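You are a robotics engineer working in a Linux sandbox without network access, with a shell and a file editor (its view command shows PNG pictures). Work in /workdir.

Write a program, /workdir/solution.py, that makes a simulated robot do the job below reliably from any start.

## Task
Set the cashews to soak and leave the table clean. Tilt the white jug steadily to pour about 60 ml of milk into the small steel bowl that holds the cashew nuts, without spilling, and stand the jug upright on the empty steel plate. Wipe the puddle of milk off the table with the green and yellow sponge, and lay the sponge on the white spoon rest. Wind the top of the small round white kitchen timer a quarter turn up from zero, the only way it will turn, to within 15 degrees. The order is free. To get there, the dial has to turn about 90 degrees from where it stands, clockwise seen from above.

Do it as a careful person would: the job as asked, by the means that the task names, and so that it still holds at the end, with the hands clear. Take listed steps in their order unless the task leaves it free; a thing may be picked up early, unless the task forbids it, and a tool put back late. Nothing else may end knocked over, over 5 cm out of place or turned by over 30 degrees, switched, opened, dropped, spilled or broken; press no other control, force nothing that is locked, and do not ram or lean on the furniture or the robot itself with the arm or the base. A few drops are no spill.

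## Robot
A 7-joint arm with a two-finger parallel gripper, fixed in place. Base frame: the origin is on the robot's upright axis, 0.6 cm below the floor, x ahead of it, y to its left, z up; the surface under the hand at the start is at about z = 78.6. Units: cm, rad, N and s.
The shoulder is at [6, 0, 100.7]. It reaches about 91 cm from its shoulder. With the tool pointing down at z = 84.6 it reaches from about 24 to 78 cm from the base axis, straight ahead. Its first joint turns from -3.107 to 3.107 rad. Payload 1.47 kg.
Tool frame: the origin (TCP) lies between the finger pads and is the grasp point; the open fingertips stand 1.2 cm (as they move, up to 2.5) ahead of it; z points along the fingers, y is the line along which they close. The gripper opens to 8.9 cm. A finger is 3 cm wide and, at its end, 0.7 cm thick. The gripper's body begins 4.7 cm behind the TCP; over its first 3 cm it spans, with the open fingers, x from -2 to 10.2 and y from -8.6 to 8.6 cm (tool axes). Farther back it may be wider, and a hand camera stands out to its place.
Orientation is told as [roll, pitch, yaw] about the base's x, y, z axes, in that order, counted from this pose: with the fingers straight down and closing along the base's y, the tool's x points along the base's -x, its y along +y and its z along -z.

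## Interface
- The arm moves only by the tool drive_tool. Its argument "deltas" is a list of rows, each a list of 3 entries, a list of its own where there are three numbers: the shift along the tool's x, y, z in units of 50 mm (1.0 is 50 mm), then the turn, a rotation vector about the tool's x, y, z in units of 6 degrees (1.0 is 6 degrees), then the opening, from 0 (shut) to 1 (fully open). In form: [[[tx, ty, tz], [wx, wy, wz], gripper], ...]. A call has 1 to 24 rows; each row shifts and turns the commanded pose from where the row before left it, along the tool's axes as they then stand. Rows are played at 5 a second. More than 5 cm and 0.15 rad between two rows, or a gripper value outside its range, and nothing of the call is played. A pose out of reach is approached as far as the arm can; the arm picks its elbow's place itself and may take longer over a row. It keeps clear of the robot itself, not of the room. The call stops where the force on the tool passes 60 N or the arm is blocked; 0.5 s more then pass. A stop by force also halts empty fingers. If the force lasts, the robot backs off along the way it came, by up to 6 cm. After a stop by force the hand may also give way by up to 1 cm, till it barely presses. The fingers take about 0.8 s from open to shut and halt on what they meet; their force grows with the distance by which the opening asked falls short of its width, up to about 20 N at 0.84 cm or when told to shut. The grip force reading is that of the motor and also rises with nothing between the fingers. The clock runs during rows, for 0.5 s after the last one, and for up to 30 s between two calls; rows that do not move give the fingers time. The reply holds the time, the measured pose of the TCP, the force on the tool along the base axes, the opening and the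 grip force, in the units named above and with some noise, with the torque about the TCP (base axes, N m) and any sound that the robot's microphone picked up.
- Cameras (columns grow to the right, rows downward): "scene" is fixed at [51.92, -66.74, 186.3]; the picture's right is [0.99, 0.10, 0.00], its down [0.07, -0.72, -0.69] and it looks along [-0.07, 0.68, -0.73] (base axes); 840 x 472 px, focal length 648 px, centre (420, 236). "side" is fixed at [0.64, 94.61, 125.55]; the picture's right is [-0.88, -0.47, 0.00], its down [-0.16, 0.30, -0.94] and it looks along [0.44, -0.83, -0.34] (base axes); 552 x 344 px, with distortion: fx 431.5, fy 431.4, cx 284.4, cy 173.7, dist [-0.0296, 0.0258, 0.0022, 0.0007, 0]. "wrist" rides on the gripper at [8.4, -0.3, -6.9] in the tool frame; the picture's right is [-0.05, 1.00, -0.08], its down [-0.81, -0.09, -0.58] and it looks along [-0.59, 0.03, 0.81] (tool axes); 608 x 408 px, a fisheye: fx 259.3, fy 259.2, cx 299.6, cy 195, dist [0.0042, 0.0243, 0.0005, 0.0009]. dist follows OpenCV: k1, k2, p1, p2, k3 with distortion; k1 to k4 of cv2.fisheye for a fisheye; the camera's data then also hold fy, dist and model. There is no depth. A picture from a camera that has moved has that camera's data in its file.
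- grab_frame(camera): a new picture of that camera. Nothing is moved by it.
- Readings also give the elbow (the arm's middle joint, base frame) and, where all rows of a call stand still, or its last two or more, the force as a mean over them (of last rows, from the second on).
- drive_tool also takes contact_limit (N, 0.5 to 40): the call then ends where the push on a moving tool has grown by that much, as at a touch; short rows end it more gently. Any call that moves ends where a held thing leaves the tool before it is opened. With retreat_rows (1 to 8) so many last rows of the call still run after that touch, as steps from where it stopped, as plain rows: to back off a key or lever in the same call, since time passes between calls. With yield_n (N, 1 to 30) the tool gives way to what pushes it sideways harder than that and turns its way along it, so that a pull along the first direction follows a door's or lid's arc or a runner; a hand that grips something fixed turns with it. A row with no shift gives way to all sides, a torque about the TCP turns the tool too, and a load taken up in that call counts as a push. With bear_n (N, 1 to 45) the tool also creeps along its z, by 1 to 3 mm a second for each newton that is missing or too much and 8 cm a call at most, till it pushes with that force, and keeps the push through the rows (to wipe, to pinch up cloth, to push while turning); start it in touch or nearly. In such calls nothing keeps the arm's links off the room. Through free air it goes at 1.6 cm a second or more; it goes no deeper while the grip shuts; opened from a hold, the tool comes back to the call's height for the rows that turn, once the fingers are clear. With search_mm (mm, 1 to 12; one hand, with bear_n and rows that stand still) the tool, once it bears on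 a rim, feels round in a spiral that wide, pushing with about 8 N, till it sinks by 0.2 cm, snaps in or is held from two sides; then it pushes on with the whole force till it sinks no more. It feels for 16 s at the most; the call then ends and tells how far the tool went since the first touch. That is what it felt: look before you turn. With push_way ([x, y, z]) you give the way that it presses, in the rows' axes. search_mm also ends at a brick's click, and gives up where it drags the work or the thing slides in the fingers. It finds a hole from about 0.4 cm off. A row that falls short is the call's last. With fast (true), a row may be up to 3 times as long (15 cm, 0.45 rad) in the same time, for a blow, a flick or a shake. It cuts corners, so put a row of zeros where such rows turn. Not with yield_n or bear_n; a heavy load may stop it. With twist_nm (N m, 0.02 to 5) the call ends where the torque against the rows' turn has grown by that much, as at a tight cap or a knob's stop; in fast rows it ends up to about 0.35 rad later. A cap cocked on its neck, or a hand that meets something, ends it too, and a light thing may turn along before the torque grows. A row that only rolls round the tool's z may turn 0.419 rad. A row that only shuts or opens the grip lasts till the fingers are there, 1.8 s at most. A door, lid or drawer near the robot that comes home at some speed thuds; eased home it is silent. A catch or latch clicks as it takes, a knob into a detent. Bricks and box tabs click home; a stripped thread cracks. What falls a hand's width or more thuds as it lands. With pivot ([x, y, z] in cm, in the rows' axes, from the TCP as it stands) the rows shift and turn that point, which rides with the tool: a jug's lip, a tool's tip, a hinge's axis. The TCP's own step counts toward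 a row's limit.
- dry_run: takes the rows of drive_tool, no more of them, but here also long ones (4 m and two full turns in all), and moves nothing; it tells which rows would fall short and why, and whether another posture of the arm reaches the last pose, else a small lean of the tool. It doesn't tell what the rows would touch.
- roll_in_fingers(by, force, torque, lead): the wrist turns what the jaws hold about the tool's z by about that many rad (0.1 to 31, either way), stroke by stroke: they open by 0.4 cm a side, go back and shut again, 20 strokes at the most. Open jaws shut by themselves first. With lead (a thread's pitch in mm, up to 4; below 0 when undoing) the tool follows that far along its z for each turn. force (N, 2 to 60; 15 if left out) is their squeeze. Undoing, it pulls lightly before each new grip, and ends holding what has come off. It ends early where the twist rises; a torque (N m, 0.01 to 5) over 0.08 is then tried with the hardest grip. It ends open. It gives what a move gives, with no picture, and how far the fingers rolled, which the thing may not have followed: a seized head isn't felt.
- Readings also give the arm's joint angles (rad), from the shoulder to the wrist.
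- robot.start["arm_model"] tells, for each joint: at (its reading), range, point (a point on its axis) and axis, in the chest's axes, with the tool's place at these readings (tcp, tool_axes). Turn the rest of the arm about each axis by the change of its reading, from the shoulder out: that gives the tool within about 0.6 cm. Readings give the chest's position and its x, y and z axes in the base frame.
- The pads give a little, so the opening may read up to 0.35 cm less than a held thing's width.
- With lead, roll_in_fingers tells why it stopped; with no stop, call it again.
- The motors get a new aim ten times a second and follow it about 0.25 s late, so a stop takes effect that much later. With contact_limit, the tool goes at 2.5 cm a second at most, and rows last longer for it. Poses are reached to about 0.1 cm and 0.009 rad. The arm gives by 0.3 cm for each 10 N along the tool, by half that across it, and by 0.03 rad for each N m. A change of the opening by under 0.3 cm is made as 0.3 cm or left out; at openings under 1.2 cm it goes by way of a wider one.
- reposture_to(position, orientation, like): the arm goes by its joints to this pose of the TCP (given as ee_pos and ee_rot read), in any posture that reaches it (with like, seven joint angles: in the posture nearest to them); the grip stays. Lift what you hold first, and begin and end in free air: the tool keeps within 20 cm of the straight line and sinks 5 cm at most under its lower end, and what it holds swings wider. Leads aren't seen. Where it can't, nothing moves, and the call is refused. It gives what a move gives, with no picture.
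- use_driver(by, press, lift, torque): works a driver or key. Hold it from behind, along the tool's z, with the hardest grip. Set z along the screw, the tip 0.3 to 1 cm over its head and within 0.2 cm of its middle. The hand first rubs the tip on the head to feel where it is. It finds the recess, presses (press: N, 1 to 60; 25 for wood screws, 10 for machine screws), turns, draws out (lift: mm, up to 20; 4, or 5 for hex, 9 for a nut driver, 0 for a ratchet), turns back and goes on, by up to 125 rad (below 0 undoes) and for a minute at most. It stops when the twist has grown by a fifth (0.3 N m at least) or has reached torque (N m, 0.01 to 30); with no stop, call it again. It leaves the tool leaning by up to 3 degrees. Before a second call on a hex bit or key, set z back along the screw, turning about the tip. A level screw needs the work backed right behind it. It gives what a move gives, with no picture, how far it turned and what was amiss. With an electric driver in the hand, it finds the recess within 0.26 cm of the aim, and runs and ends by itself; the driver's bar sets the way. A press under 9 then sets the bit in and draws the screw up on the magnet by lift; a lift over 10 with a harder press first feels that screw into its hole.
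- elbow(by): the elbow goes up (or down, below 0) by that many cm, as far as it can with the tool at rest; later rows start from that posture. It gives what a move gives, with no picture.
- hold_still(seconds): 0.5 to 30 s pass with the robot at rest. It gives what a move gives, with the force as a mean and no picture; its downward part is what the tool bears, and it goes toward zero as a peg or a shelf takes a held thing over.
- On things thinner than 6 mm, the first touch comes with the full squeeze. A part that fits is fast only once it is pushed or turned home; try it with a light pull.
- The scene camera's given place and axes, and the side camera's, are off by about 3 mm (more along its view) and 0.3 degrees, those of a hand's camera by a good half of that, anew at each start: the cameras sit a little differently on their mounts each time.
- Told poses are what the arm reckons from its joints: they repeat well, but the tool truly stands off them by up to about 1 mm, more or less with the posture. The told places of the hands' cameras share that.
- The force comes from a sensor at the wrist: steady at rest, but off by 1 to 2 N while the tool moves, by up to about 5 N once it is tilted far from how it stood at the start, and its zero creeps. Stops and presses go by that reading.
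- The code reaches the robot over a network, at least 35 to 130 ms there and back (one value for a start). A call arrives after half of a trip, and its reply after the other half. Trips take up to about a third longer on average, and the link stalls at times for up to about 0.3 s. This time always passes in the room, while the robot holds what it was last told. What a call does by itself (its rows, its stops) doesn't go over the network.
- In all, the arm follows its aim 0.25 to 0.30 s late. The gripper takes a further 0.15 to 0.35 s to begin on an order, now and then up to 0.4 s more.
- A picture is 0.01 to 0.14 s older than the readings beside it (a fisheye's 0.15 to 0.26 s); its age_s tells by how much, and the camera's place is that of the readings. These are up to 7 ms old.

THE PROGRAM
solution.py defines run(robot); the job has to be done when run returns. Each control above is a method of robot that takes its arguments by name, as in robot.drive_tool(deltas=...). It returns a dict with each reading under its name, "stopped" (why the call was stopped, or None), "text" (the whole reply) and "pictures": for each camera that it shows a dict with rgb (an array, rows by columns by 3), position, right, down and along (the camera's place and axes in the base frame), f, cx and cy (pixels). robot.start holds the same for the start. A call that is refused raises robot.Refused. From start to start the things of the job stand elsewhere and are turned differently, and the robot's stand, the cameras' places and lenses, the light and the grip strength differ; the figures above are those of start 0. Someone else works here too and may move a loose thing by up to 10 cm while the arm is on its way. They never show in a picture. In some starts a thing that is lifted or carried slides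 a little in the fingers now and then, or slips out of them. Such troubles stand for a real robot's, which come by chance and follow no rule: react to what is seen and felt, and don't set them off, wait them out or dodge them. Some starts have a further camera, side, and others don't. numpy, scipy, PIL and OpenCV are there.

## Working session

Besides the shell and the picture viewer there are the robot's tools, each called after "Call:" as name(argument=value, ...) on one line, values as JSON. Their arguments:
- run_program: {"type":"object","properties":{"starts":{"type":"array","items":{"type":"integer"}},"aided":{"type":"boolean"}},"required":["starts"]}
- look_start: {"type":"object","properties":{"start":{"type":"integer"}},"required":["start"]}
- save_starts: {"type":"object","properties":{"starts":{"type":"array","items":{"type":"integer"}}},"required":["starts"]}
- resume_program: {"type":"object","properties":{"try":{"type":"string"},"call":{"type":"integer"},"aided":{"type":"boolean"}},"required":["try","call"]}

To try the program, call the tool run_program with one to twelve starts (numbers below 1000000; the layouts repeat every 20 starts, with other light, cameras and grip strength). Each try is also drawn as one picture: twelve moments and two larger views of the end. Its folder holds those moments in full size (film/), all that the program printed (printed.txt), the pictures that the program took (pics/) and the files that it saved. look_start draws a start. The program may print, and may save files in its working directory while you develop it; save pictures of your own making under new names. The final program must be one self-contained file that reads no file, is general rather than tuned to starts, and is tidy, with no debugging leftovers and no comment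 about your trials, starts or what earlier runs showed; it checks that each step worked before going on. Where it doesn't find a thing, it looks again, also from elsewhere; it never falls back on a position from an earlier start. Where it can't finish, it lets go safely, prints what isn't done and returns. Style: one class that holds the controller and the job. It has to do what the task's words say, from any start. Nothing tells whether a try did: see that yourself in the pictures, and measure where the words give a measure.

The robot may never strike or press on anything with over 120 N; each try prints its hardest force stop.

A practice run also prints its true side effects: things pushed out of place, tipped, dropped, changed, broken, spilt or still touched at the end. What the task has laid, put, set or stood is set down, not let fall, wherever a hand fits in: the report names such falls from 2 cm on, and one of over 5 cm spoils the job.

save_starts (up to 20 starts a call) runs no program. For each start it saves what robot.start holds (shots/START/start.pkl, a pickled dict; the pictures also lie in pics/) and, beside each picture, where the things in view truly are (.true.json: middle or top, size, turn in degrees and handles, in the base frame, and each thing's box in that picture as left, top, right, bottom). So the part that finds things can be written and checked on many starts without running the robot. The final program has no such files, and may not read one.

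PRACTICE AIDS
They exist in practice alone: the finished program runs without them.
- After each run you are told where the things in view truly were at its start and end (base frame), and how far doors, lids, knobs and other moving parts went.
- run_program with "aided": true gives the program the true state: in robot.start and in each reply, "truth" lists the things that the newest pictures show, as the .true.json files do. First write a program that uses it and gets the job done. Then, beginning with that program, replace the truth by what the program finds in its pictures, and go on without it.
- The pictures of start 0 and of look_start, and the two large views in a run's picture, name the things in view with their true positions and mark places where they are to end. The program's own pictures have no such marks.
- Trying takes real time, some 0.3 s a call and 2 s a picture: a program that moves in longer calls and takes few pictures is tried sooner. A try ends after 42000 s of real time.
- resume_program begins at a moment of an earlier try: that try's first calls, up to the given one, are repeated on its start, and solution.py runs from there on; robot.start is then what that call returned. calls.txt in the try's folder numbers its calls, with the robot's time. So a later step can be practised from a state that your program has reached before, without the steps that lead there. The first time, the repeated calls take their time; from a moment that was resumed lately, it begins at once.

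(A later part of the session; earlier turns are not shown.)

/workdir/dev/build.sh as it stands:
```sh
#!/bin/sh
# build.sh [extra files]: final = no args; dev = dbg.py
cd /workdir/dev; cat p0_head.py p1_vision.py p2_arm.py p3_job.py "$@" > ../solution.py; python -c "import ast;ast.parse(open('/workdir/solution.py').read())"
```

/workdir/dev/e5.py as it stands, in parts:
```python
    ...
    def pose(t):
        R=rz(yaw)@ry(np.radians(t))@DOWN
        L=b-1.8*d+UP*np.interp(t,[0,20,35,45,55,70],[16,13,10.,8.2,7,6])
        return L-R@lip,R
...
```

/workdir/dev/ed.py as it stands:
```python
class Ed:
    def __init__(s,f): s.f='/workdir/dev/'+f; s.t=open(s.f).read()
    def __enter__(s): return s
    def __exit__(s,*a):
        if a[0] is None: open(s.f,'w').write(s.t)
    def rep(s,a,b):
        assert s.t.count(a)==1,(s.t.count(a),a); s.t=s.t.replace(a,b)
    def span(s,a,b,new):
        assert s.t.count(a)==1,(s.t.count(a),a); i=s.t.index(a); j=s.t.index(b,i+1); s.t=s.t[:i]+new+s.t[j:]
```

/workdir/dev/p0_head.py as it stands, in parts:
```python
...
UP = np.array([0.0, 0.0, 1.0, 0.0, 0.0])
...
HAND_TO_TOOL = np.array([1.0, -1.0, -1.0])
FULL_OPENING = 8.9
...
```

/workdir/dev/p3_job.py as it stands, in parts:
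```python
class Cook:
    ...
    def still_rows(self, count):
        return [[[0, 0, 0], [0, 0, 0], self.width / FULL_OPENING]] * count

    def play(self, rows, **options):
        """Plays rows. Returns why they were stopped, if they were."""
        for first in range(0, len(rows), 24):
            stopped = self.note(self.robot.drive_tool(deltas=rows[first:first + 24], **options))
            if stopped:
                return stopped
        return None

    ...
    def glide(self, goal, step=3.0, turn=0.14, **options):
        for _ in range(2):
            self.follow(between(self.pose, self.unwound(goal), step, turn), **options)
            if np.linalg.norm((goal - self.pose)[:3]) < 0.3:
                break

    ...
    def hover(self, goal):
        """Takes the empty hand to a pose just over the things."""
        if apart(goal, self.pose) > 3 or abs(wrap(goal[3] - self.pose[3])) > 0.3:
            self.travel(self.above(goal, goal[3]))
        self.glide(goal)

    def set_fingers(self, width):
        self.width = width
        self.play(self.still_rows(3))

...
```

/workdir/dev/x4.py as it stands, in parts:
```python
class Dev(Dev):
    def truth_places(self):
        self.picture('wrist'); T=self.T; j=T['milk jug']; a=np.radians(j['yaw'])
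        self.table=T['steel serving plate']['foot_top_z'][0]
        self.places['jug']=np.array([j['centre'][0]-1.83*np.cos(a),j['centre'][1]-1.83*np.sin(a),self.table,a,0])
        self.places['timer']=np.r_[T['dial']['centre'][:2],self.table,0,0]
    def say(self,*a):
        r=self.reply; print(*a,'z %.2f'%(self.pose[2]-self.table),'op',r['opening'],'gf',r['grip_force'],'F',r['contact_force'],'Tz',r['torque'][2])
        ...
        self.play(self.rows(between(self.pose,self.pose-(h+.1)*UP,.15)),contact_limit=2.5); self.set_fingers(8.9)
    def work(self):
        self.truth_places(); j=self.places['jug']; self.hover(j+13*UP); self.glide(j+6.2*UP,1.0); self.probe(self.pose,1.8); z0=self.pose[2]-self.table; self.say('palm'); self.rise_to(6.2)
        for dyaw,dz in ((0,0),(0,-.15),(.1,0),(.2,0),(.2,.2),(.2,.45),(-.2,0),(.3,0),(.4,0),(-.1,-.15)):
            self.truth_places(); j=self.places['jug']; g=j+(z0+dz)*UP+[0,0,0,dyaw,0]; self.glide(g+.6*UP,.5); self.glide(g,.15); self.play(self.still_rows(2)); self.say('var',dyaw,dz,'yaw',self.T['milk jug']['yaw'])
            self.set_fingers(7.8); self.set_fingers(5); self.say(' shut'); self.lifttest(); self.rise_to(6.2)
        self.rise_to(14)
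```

Call:
run_program(starts=[69], aided=true)

```text
start 69: the program ran to its end; ended at 150 s after 108 calls; force stops 0; side effects: none; picture: runs/021_start69/film.png
truly, at the start (base frame, cm): milk jug middle [38.1, -36.9, 82.4], turned 162.0 degrees; cashew bowl middle [45.6, -21.8, 79.5], turned 91.0 degrees; steel serving plate middle [67.1, -22.6, 78.6], turned -84.0 degrees; sponge middle [37.9, 3.1, 79.1]; spoon rest middle [66.4, -5.8, 78.9], turned -176.0 degrees; dial middle [38.0, 30.1, 82.2], turned to 0.0 degrees (shut 0.0, open 355.0); cashew middle [43.6, -21.9, 78.2], turned -157.0 degrees; cashew middle [45.7, -23.9, 78.2], turned -69.0 degrees; cashew middle [46.0, -22.6, 78.4], turned -66.0 degrees; cashew middle [45.6, -21.3, 78.2], turned 118.0 degrees; cashew middle [45.5, -19.6, 78.2], turned 109.0 degrees; cashew middle [47.7, -21.7, 78.2], turned 22.0 degrees
truly, at the end (base frame, cm): milk jug middle [38.2, -37.2, 82.4], turned 166.0 degrees; cashew bowl middle [45.6, -21.8, 79.5], turned 91.0 degrees; steel serving plate middle [67.1, -22.6, 78.6], turned -84.0 degrees; sponge middle [37.9, 3.1, 79.1]; spoon rest middle [66.4, -5.8, 78.9], turned -176.0 degrees; dial middle [38.0, 30.1, 82.2], turned to 0.0 degrees (shut 0.0, open 355.0); cashew middle [45.7, -23.9, 78.2], turned -69.0 degrees; cashew middle [46.0, -22.6, 78.4], turned -66.0 degrees; cashew middle [43.6, -21.9, 78.2], turned -157.0 degrees; cashew middle [45.6, -21.3, 78.2], turned 118.0 degrees; cashew middle [47.7, -21.7, 78.2], turned 22.0 degrees; cashew middle [45.5, -19.6, 78.2], turned 109.0 degrees; wooden spatula middle [69.4, -38.3, 78.0], turned 0.0 degrees
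truly, parts that move: dial turns from 0 (shut) to 355 (open) degrees: 0 at the start, 0 to 0 on the way, 0 at the end
palm z 5.40 op 8.88 gf 0.1 F [0.3, -0.3, 0.5] Tz 0.0
var 0 0 yaw 162.0 z 5.40 op 8.88 gf 0.1 F [0.2, 0.0, 0.2] Tz 0.0
 shut z 5.54 op 7.43 gf 28.0 F [-0.1, -0.1, 3.1] Tz -0.02
 lifted False z 6.53 op 7.13 gf 28.3 F [0.2, -0.1, -1.0] Tz -0.01
var 0 -0.15 yaw 162.0 z 5.42 op 8.88 gf 0.1 F [-0.1, 0.1, 3.6] Tz 0.0
 shut z 5.57 op 7.43 gf 27.8 F [0.3, 0.5, 5.6] Tz 0.01
 lifted False z 6.43 op 7.13 gf 28.0 F [0.1, 0.0, -1.0] Tz -0.01
var 0.1 0 yaw 162.0 z 5.40 op 8.88 gf 0.1 F [0.3, -0.5, 1.3] Tz 0.0
 shut z 5.53 op 7.43 gf 27.6 F [0.3, 0.0, 2.7] Tz -0.01
 lifted False z 6.50 op 6.99 gf 27.9 F [0.1, -0.2, -1.9] Tz 0.01
var 0.2 0 yaw 157.0 z 5.41 op 8.88 gf 0.0 F [0.1, -0.2, 0.9] Tz -0.01
 shut z 5.53 op 7.31 gf 28.3 F [0.2, 0.0, 3.0] Tz -0.01
 lifted False z 6.48 op 6.99 gf 28.3 F [0.4, 0.2, -2.7] Tz 0.0
var 0.2 0.2 yaw 157.0 z 5.65 op 8.88 gf 0.1 F [0.1, -0.2, 0.1] Tz 0.0
 shut z 5.67 op 7.29 gf 28.0 F [0.0, -0.1, 0.1] Tz 0.0
 lifted False z 6.69 op 6.92 gf 28.0 F [0.0, -0.3, -3.0] Tz -0.01
var 0.2 0.45 yaw 157.0 z 5.86 op 8.88 gf 0.1 F [0.2, -0.1, 0.1] Tz 0.0
 shut z 5.87 op 7.2 gf 28.2 F [0.5, -0.3, 0.0] Tz -0.01
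 lifted False z 6.96 op 6.83 gf 28.2 F [0.1, -0.1, -3.1] Tz -0.01
var -0.2 0 yaw 157.0 z 5.48 op 8.88 gf 0.0 F [0.1, 0.0, 0.2] Tz -0.01
 shut z 5.56 op 7.31 gf 27.6 F [0.0, -0.4, 2.1] Tz 0.0
 lifted False z 6.59 op 6.97 gf 28.1 F [0.3, 0.0, -2.3] Tz -0.01
var 0.3 0 yaw 157.0 z 5.49 op 8.88 gf 0.2 F [0.3, -0.1, 0.2] Tz 0.0
 shut z 5.54 op 7.43 gf 28.2 F [0.2, 0.0, 1.7] Tz -0.02
 lifted False z 6.57 op 6.97 gf 28.0 F [0.0, 0.0, -3.1] Tz -0.01
var 0.4 0 yaw 163.0 z 5.42 op 8.83 gf 0.0 F [-0.1, 0.0, 0.3] Tz -0.01
 shut z 5.56 op 7.43 gf 28.6 F [0.1, 0.1, 3.3] Tz -0.01
 lifted False z 6.62 op 7.08 gf 27.8 F [0.4, 0.3, -0.9] Tz -0.02
var -0.1 -0.15 yaw 161.0 z 5.40 op 8.88 gf 0.1 F [0.1, 0.1, 2.8] Tz -0.02
 shut z 5.54 op 7.41 gf 27.3 F [0.1, 0.4, 5.3] Tz -0.01
 lifted False z 6.36 op 7.04 gf 28.0 F [0.1, 0.1, -3.1] Tz -0.02
```

```bash
cd /workdir/dev; cp x4.py x5.py; python - <<'E'
from ed import Ed
with Ed('x5.py') as e:
    e.t=e.t[:e.t.index('    def work')]+'''    def goto(self,pos,axes,n,**k):
        rows=[]; p=self.pose[:3]; A=self.axes*HAND_TO_TOOL; B=axes*HAND_TO_TOOL; w=Rotation.from_matrix(A.T@B).as_rotvec()/n
        for i in range(n):
            rows.append([((pos-p)/n@A/5).tolist(),(np.degrees(w)/6).tolist(),self.width/FULL_OPENING]); A=A@Rotation.from_rotvec(w).as_matrix()
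        return self.play(rows,**k)
    def work(self):
        self.truth_places(); j=self.places['jug']; self.hover(j+13*UP); self.glide(j+7*UP,1.0)
        for dyaw,roll,back in ((0,10,0),(0,10,.15),(0,10,.3),(0,6,0),(0,14,0),(0,14,.3),(.2,10,0),(.2,10,.2),(0,19,0)):
            self.truth_places(); j=self.places['jug']; A=Rotation.from_euler('ZX',[j[3]+dyaw,np.radians(roll)]).as_matrix(); c=j[:3]+(0,0,3.75)
            d=lambda: 'd %.2f'%((self.pose[:3]-c)@A[:,2])
            self.goto(c+3.2*A[:,2],A,5); self.goto(c+1.2*A[:,2],A,20,contact_limit=2.5)
            if back: self.goto(self.pose[:3]+back*A[:,2],A,2)
            self.say('var',dyaw,roll,back,'yaw',self.T['milk jug']['yaw'],d())
            self.set_fingers(7.8); self.set_fingers(5); self.say(' shut',d())
            st=self.goto(self.pose[:3]+(0,0,1.5),A,6); self.play(self.still_rows(10)); self.truth_places(); t=self.T['milk jug']; self.say(' lifted',bool(st),'tilt',t['tilt'],'up %.1f'%(t['centre'][2]-5-self.table))
            self.goto(self.pose[:3]-(0,0,1.6),A,10,contact_limit=2.5); self.set_fingers(8.9); self.goto(self.pose[:3]+A[:,2],A,3)
        self.goto(self.pose[:3]+8*A[:,2],A,8)
'''
E
./build.sh dbg.py x5.py
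```

```text
(no output)
```

Call:
run_program(starts=[69], aided=true)

```text
start 69: the program ran to its end; ended at 190 s after 127 calls; force stops 0; side effects: none; picture: runs/022_start69/film.png
truly, at the start (base frame, cm): milk jug middle [38.1, -36.9, 82.4], turned 162.0 degrees; cashew bowl middle [45.6, -21.8, 79.5], turned 91.0 degrees; steel serving plate middle [67.1, -22.6, 78.6], turned -84.0 degrees; sponge middle [37.9, 3.1, 79.1]; spoon rest middle [66.4, -5.8, 78.9], turned -176.0 degrees; dial middle [38.0, 30.1, 82.2], turned to 0.0 degrees (shut 0.0, open 355.0); cashew middle [43.6, -21.9, 78.2], turned -157.0 degrees; cashew middle [45.7, -23.9, 78.2], turned -69.0 degrees; cashew middle [46.0, -22.6, 78.4], turned -66.0 degrees; cashew middle [45.6, -21.3, 78.2], turned 118.0 degrees; cashew middle [45.5, -19.6, 78.2], turned 109.0 degrees; cashew middle [47.7, -21.7, 78.2], turned 22.0 degrees
truly, at the end (base frame, cm): milk jug middle [39.1, -33.5, 82.4], turned 164.0 degrees; cashew bowl middle [45.6, -21.8, 79.5], turned 91.0 degrees; steel serving plate middle [67.1, -22.6, 78.6], turned -84.0 degrees; sponge middle [37.9, 3.1, 79.1]; spoon rest middle [66.4, -5.8, 78.9], turned -176.0 degrees; dial middle [38.0, 30.1, 82.2], turned to 0.0 degrees (shut 0.0, open 355.0); cashew middle [45.7, -23.9, 78.2], turned -69.0 degrees; cashew middle [46.0, -22.6, 78.4], turned -66.0 degrees; cashew middle [43.6, -21.9, 78.2], turned -157.0 degrees; cashew middle [45.6, -21.3, 78.2], turned 118.0 degrees; cashew middle [47.7, -21.7, 78.2], turned 22.0 degrees; cashew middle [45.5, -19.6, 78.2], turned 109.0 degrees; wooden spatula middle [69.4, -38.3, 78.0], turned 0.0 degrees; spoon middle [81.2, -18.1, 78.3], turned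 107.0 degrees
truly, parts that move: dial turns from 0 (shut) to 355 (open) degrees: 0 at the start, 0 to 0 on the way, 0 at the end
var 0 10 0 yaw 162.0 d 2.07 z 5.79 op 8.88 gf 0.1 F [-0.1, -0.3, 0.5] Tz 0.0
 shut d 2.23 z 5.95 op 7.64 gf 27.7 F [0.4, -0.3, 2.5] Tz 0.0
 lifted False tilt 1 up 1.4 z 7.32 op 7.59 gf 27.7 F [0.2, 0.0, -3.9] Tz -0.01
var 0 10 0.15 yaw 163.0 d 2.18 z 5.90 op 8.88 gf 0.0 F [0.0, 0.2, 0.1] Tz 0.0
 shut d 2.22 z 5.94 op 7.64 gf 26.8 F [0.2, 0.3, 1.2] Tz 0.01
 lifted False tilt 1 up 1.5 z 7.39 op 7.64 gf 27.6 F [0.4, 0.1, -3.8] Tz -0.01
var 0 10 0.3 yaw 163.0 d 2.43 z 6.14 op 8.88 gf 0.0 F [-0.1, -0.2, 0.1] Tz 0.0
 shut d 2.68 z 6.40 op 7.25 gf 27.8 F [0.2, -0.3, 4.0] Tz -0.01
 lifted False tilt 9 up 0.3 z 7.62 op 6.81 gf 27.3 F [0.2, -0.2, -0.4] Tz -0.01
var 0 6 0 yaw 165.0 d 1.93 z 5.68 op 8.88 gf 0.0 F [-0.1, 0.2, 0.6] Tz 0.0
 shut d 1.99 z 5.73 op 7.57 gf 27.3 F [0.1, -0.1, 1.8] Tz -0.01
 lifted False tilt 4 up 0.2 z 7.31 op 6.88 gf 27.4 F [0.3, 0.2, 0.6] Tz -0.02
var 0 14 0 yaw 167.0 d 2.24 z 5.93 op 8.88 gf 0.1 F [0.4, -0.3, 0.5] Tz -0.02
 shut d 2.43 z 6.11 op 7.64 gf 26.8 F [0.3, 0.1, 3.9] Tz -0.02
 lifted False tilt 3 up 1.5 z 7.41 op 7.59 gf 26.9 F [0.1, 0.0, -3.7] Tz -0.02
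var 0 14 0.3 yaw 166.0 d 2.54 z 6.22 op 8.88 gf 0.0 F [0.2, 0.1, 0.1] Tz -0.01
 shut d 2.95 z 6.65 op 7.15 gf 27.9 F [0.4, -0.3, 6.5] Tz -0.01
 lifted False tilt 13 up 0.4 z 7.62 op 6.83 gf 28.3 F [0.4, 0.0, -1.4] Tz -0.03
var 0.2 10 0 yaw 164.0 d 2.06 z 5.78 op 8.88 gf 0.0 F [-0.1, -0.2, 0.7] Tz -0.01
 shut d 2.26 z 5.98 op 7.57 gf 27.9 F [0.1, 0.2, 3.6] Tz -0.02
 lifted False tilt 1 up 1.4 z 7.29 op 7.57 gf 27.1 F [0.5, 0.0, -3.7] Tz -0.03
var 0.2 10 0.2 yaw 164.0 d 2.29 z 6.01 op 8.83 gf 0.0 F [0.3, 0.1, 0.3] Tz -0.01
 shut d 2.33 z 6.05 op 7.52 gf 27.0 F [0.2, -0.1, 1.2] Tz -0.01
 lifted False tilt 10 up 0.3 z 7.49 op 6.76 gf 28.4 F [0.2, -0.2, -0.7] Tz -0.02
var 0 19 0 yaw 163.0 d 2.57 z 6.20 op 8.88 gf 0.1 F [0.5, -0.2, 0.5] Tz -0.03
 shut d 2.67 z 6.29 op 7.64 gf 26.2 F [0.2, -0.1, 2.5] Tz -0.04
 lifted False tilt 8 up 1.7 z 7.64 op 7.64 gf 25.2 F [0.4, 0.1, -3.6] Tz -0.02
```

```bash
cd /workdir/dev; ls -la; cat build.sh; cat p0_head.py
```

```text
total 216
drwxr-xr-x 3 agent agent  4096 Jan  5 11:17 .
drwxr-xr-x 8 agent agent  4096 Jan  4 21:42 ..
-rwxr-xr-x 1 agent agent   224 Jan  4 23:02 build.sh
-rw-r--r-- 1 agent agent  3592 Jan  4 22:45 common.py
-rw-r--r-- 1 agent agent  4511 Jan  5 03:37 dbg.py
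-rw-r--r-- 1 agent agent  1351 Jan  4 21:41 e1.py
-rw-r--r-- 1 agent agent  2086 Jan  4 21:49 e2.py
-rw-r--r-- 1 agent agent  1489 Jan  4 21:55 e3.py
-rw-r--r-- 1 agent agent  1833 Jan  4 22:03 e4.py
-rw-r--r-- 1 agent agent  2223 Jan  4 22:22 e5.py
-rw-r--r-- 1 agent agent  2222 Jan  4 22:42 e6.py
-rw-r--r-- 1 agent agent   406 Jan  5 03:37 ed.py
drwxr-xr-x 2 agent agent  4096 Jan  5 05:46 old
-rw-r--r-- 1 agent agent 10258 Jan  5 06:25 p0_head.py
-rw-r--r-- 1 agent agent 15643 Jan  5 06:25 p1_vision.py
-rw-r--r-- 1 agent agent  2434 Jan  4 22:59 p2_arm.py
-rw-r--r-- 1 agent agent 36431 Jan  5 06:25 p3_job.py
-rw-r--r-- 1 agent agent   727 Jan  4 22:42 pud.py
-rw-r--r-- 1 agent agent  1204 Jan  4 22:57 t1.py
-rw-r--r-- 1 agent agent  1107 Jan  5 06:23 t10.py
-rw-r--r-- 1 agent agent  1342 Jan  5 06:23 t11.py
-rw-r--r-- 1 agent agent   363 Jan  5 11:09 t12.py
-rw-r--r-- 1 agent agent   862 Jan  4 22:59 t2.py
-rw-r--r-- 1 agent agent  1213 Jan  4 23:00 t3.py
-rw-r--r-- 1 agent agent   236 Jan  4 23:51 t4.py
-rw-r--r-- 1 agent agent   594 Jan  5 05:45 t5.py
-rw-r--r-- 1 agent agent  1026 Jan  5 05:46 t6.py
-rw-r--r-- 1 agent agent  1078 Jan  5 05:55 t7.py
-rw-r--r-- 1 agent agent   499 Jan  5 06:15 t8.py
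-rw-r--r-- 1 agent agent  1012 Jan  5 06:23 t9.py
-rw-r--r-- 1 agent agent  1536 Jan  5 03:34 tt.py
-rw-r--r-- 1 agent agent   679 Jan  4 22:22 vol.py
-rw-r--r-- 1 agent agent  1462 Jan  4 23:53 x1.py
-rw-r--r-- 1 agent agent   289 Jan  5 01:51 x2.py
-rw-r--r-- 1 agent agent  2621 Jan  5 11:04 x3.py
-rw-r--r-- 1 agent agent  2056 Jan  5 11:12 x4.py
-rw-r--r-- 1 agent agent  2893 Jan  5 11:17 x5.py
-rw-r--r-- 1 agent agent  4815 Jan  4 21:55 xbase.py
#!/bin/sh
# build.sh [extra files]: final = no args; dev = dbg.py
cd /workdir/dev; cat p0_head.py p1_vision.py p2_arm.py p3_job.py "$@" > ../solution.py; python -c "import ast;ast.parse(open('/workdir/solution.py').read())"
"""Soak the cashews, wipe up the puddle and wind the timer.

Things are found by matching their outlines to the edges in pictures. The place of a thing
and the pose of the hand are both (x, y, z, yaw, lean): a thing's origin is in its foot, the
hand's at the TCP with x towards the camera and z up the wrist. Leaning tips z towards -x.
Units: cm, rad, N, ml.
"""
from contextlib import suppress
from itertools import cycle
from types import SimpleNamespace

import cv2
import numpy as np
from scipy.spatial.transform import Rotation

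UP = np.array([0.0, 0.0, 1.0, 0.0, 0.0])
HALF_TURN = np.diag([-1.0, -1.0, 1.0])
HAND_TO_TOOL = np.array([1.0, -1.0, -1.0])
FULL_OPENING = 8.9
NOMINAL_TABLE = 78.2
CRUISE_HEIGHT = 19.0
CARRY_GAP = 3.0
CAMERA_EYE = np.array([8.4, 0.0, 6.9])

# The least score at which a thing counts as seen, in the order in which things are sought.
GOOD_FIT = {"yellow bowl": 0.45, "sponge": 0.5, "spoon rest": 0.45, "plate": 0.3, "jug": 0.3,
            "timer": 0.33, "bowl": 0.37}
GOOD_SHORE = 0.35
LANDMARKS = ("yellow bowl", "sponge", "spoon rest")

# Rounds of views over the table, as (bearing in degrees, lean of the hand).
SURVEYS = (((75, 0), (55, 0.42), (25, 0), (0, 0.42), (-30, 0)),
           ((-50, 0.2), (-20, 0.35), (5, 0), (30, 0.35), (55, 0), (85, 0.2)),
           ((100, 0), (70, 0.3), (40, 0.1), (15, 0.3), (-15, 0.1), (-55, 0)))

# Which parts of a place a fit may change, and by how much for each step.
ON_TABLE = (1, 1, 0, 0.2, 0)
ANY_HEIGHT = (1, 1, 1, 0.2, 0)
SLIDING = (1, 0, 1, 0.2, 0)
TIPPING = (1, 0, 1, 0.2, 0.2)

# The jug's x axis points to its handle. Its wall is listed as (height, outer radius).
JUG_WALL = np.array([(0, 2.72), (1, 3.1), (2, 3.42), (3, 3.68), (3.6, 3.75), (4.4, 3.68),
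                     (5, 3.52), (6, 3.27), (7, 3.05), (8, 2.9), (9, 2.95), (10, 3.08)])
JUG_HANDLE = np.array([(3.1, 8.2), (4.2, 8.65), (5.3, 8.65), (6.3, 8.15), (6.95, 7.3), (7.15, 6.3),
                       (6.85, 5.1), (6.0, 3.9), (4.9, 3.05), (3.7, 2.7)])
JUG_HEIGHT, JUG_FLOOR, JUG_THICKNESS, JUG_LIP = 10.0, 0.5, 0.28, 3.9
JUG_GRASP = 6.1
LIP_HEAD = 0.94  # how far the milk stands over the lip while it runs
PORTION, LEAST_PORTION = 60.0, 51.0
BOWL_RADIUS, BOWL_HEIGHT = 4.77, 3.9
PLATE_FLOOR = 0.4
SPONGE_SIZE = np.array([9.4, 6.35, 3.15])
SPONGE_GRASP = 2.8
REST_HEIGHT = 1.5
TIMER_RADIUS, TIMER_HEIGHT, TIMER_GRASP = 3.1, 6.1, 6.0
WIND = np.radians(93)


# ---------------------------------------------------------------- geometry

def heading(yaw):
    """A level step of 1 cm, to be added to a place."""
    return np.array([np.cos(yaw), np.sin(yaw), 0.0, 0.0, 0.0])


def bearing(vector):
    return np.arctan2(vector[1], vector[0])


def wrap(angle, period=2 * np.pi):
    return (angle + period / 2) % period - period / 2


def apart(a, b):
    """Distance in the table's plane."""
    return np.linalg.norm(np.asarray(a)[..., :2] - np.asarray(b)[..., :2], axis=-1)


def turned(place, yaw, lean=0.0):
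    return np.r_[place[:3], yaw, lean]


def axes_of(place):
    return Rotation.from_euler("ZY", [place[3], -place[4]]).as_matrix()


def placed(points, places):
    """Points of a thing in the base frame, for one place or for an array of places."""
    x, y, z = np.asarray(points, np.float32).T
    px, py, pz, yaw, lean = np.moveaxis(np.asarray(places, np.float32)[..., None], -2, 0)
    x, z = np.cos(lean) * x - np.sin(lean) * z, np.sin(lean) * x + np.cos(lean) * z
    return np.stack([px + np.cos(yaw) * x - np.sin(yaw) * y, py + np.sin(yaw) * x + np.cos(yaw) * y, pz + z], -1)


def bringing(part, place):
    """The place of a whole that brings a part, given in the whole's frame, to this place."""
    whole = turned(place, *(place[3:] - part[3:]))
    whole[:3] -= axes_of(whole) @ part[:3]
    return whole


def between(start, goal, step=4.0, turn=0.14):
    """Evenly spaced poses that lead to the goal."""
    change = goal - start
    count = np.ceil(max(np.linalg.norm(change[:3]) / step, np.linalg.norm(change[3:]) / turn, 1))
    return np.linspace(start, goal, int(count) + 1)[1:]


def ring(radius, z, count=32):
    angle = np.linspace(0, 2 * np.pi, count + 1)
    return np.stack([radius * np.cos(angle), radius * np.sin(angle), np.full(count + 1, z)], -1)


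def disc(radius, z):
    return np.vstack([[(0, 0, z)], ring(radius / 2, z, 5)[1:], ring(radius, z, 10)[1:]])


def box(low, high):
    return np.array(np.meshgrid(*zip(low, high)), float).reshape(3, -1).T


def line(corners, spacing):
    """Evenly spaced points along a polyline."""
    corners = np.asarray(corners, float)
    run = np.r_[0, np.cumsum(np.linalg.norm(np.diff(corners, axis=0), axis=1))]
    at = np.linspace(0, run[-1], max(2, int(round(run[-1] / spacing)) + 1))
    return np.stack([np.interp(at, run, column) for column in corners.T], -1)


def grid_around(centre, radius, step):
    ticks = np.arange(-int(radius / step), int(radius / step) + 1) * step
    points = np.stack(np.meshgrid(ticks, ticks, [0.0]), -1).reshape(-1, 3)
    return points[np.linalg.norm(points, axis=1) <= radius] + np.asarray(centre)[:3]


# ---------------------------------------------------------------- shapes

def shape(lines, tone, patch, solids=(), posts=(), yaws=range(0, 360, 360)):
    """lines: edges seen from any side; patch: points that show the tone; solids: convex parts
    that make the silhouette; posts: (x, y, height, radius) to keep clear of; yaws: turns to try."""
    return SimpleNamespace(lines=lines, tone=tone, patch=patch, solids=list(solids),
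                           posts=np.reshape(posts, (-1, 4)), yaws=np.radians(yaws), period=np.radians(yaws.stop))


def spout_bulge(angle, z):
    """How far the spout stands out of the jug's round wall."""
    rise = np.clip((z - 7.8) / (JUG_HEIGHT - 7.8), 0, 1) ** 1.3
    return (JUG_LIP - JUG_WALL[-1, 1]) * rise * np.exp(-(wrap(angle - np.pi) / 0.4) ** 2)


def jug_bore(angle, z):
    return np.interp(z, *JUG_WALL.T) - JUG_THICKNESS + spout_bulge(angle, z)


def jug_shape():
    mouth = jug_bore(np.linspace(0, 2 * np.pi, 49), JUG_HEIGHT)
    rims = [ring(mouth + JUG_THICKNESS, JUG_HEIGHT - 0.1, 48), ring(mouth, JUG_HEIGHT - 0.05, 48)]
    hoops = [ring(radius, z) for z, radius in JUG_WALL]
    body = [np.vstack(hoops[:8]), np.vstack(hoops[7:10]), np.vstack([hoops[9], rims[0]])]
    spine = np.insert(JUG_HANDLE, 1, 0, axis=1)
    knot = np.vstack([box((-0.28, -0.55, -0.28), (0.28, 0.55, 0.28)),
                      np.diag([0.44, 0.63, 0.44]), -np.diag([0.44, 0.63, 0.44])])
    handle = [np.vstack([a + knot, b + knot]) for a, b in zip(spine, spine[1:])]
    sides = [spine[:7] + (0, y, 0) for y in (-0.62, 0.62)]
    return shape(rims + sides, "pale", np.vstack([disc(2.5, 8), spine[1:6]]), body + handle,
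                 [(0, 0, JUG_HEIGHT, JUG_LIP), (5.5, 0, 9.2, 2.2)], range(0, 360, 12))


def rest_shape():
    """The spoon rest, with its origin under the middle of its wide end. Its edge is listed as
    (x, half width, height on the left, height on the right)."""
    x, y, left, right = np.array([
        (5.75, 0, 1.15, 1.15), (5.4, 1.7, 1.05, 1.2), (4.7, 3.15, 0.95, 1.25), (3.2, 4.2, 0.8, 1.25),
        (1.5, 4.7, 0.7, 1.2), (-0.2, 4.78, 0.6, 1.1), (-2.1, 4.6, 0.5, 1.0), (-4.05, 3.9, 0.85, 0.95),
        (-5.35, 3.0, 1.4, 1.05), (-6.25, 2.43, 1.65, 1.2), (-14.2, 2.38, 1.45, 0.75), (-15.3, 1.7, 1.25, 0.75),
        (-15.9, 0.8, 1.05, 0.85)]).T
    edge = np.vstack([np.c_[x, y, left], np.c_[x, -y, right][::-1]])
    patch = np.vstack([disc(3.6, 1.0), line([(-6, 0, 1), (-14, 0, 1)], 1.2)])
    return shape([edge], "white", patch, [], [(0, 0, 2.8, 5.6), (-8, 0, 2.8, 3), (-13, 0, 2.8, 3)], range(0, 360, 8))


def sponge_shape(size, tone):
    x, y = size[:2] / 2
    quarter = np.array([(x, y - 0.6), (x - 0.6, y)])
    corners = np.vstack([quarter, quarter[::-1] * (-1, 1), -quarter, quarter[::-1] * (1, -1), quarter[:1]])
    top, foot = (np.insert(corners, 2, z, axis=1) for z in (size[2] - 0.15, 0.15))
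    return shape([top], tone, disc(0.75, size[2]) * (x, y, 1), [np.vstack([top, foot, line(foot, 1.5)])],
                 [(side * (x - y), 0, size[2], 1.3 * y) for side in (-1, 0, 1)], range(0, 180, 12))


def timer_shape():
    hoops = [ring(2.9, 0), ring(TIMER_RADIUS, 0.5), ring(TIMER_RADIUS, 5.0), ring(2.8, 5.7),
             ring(2.25, TIMER_HEIGHT + 0.1)]
    return shape([ring(2.95, 5.3)], "white", disc(1.9, TIMER_HEIGHT), [np.vstack(hoops)],
                 (0, 0, TIMER_HEIGHT, TIMER_RADIUS))


def vessel_shape(rings, tone, patch):
    radius, height = np.max(rings, 0)
    return shape([ring(*hoop, 48) for hoop in rings], tone, patch, [], (0, 0, height + 0.4, radius))


SHAPES = {
    "jug": jug_shape(),
    "spoon rest": rest_shape(),
    "timer": timer_shape(),
    "sponge": sponge_shape(SPONGE_SIZE, "green"),
    "bowl": vessel_shape([(4.85, 3.7), (4.25, 3.5)], "nutty", disc(2.4, 1.6)),
    "plate": vessel_shape([(10.45, 2.0), (9.75, 1.9), (9.0, 0.2)], "plain", disc(6.5, PLATE_FLOOR)),
    "yellow bowl": vessel_shape([(10.05, 4.6), (9.4, 5.4)], "yellow", ring(9.0, 4.8, 12)),
}
PUDDLE = shape([ring(1, 0.05) * (4.6, 3.35, 1)], "plain", disc(1, 0.1) * (3.3, 2.1, 1), yaws=range(0, 180, 20))
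WRIST_BODY = box((-6, -4.5, 5), (5, 4.5, 16))
CAMERA_BODY = box((3, -2.5, 4.7), (10.8, 2.5, 12))


def finger_reach(opening):
    """How far the fingertips stand ahead of the TCP."""
    return np.interp(opening, [0, 3, 5.2, 6.2, 7.2, FULL_OPENING], [2.5, 2.45, 2.2, 2.0, 1.75, 1.2])


def pads_shape():
    """The edges of the open pads that the wrist camera sees against the room."""
    edge = np.insert([(-1.5, 2.4), (-1.5, -0.95), (-1.25, -1.2), (1.2, -1.2)], 1, FULL_OPENING / 2, axis=1)
    return shape([edge, edge * (1, -1, 1)], "any", edge)


def hand_solids(opening):
    """Convex parts of the gripper in the hand's frame."""
    gap, tip = opening / 2, -finger_reach(opening)
    finger = box((-1.55, gap, tip), (1.55, gap + 1.0, tip + 4))
    link = np.vstack([box((-1.7, gap + 0.3, tip + 3.8), (1.7, gap + 2.2, 4.7)),
                      box((-1.7, gap, tip + 5.3), (1.7, gap + 4.2, 7.5))])
    palm = [box((-2.0, y, 4.6), (3.0, y + 2.2, 7.5)) for y in (-4.4, -2.2, 0, 2.2)]
    return [part * (1, side, 1) for part in (finger, link) for side in (-1, 1)] + palm
```

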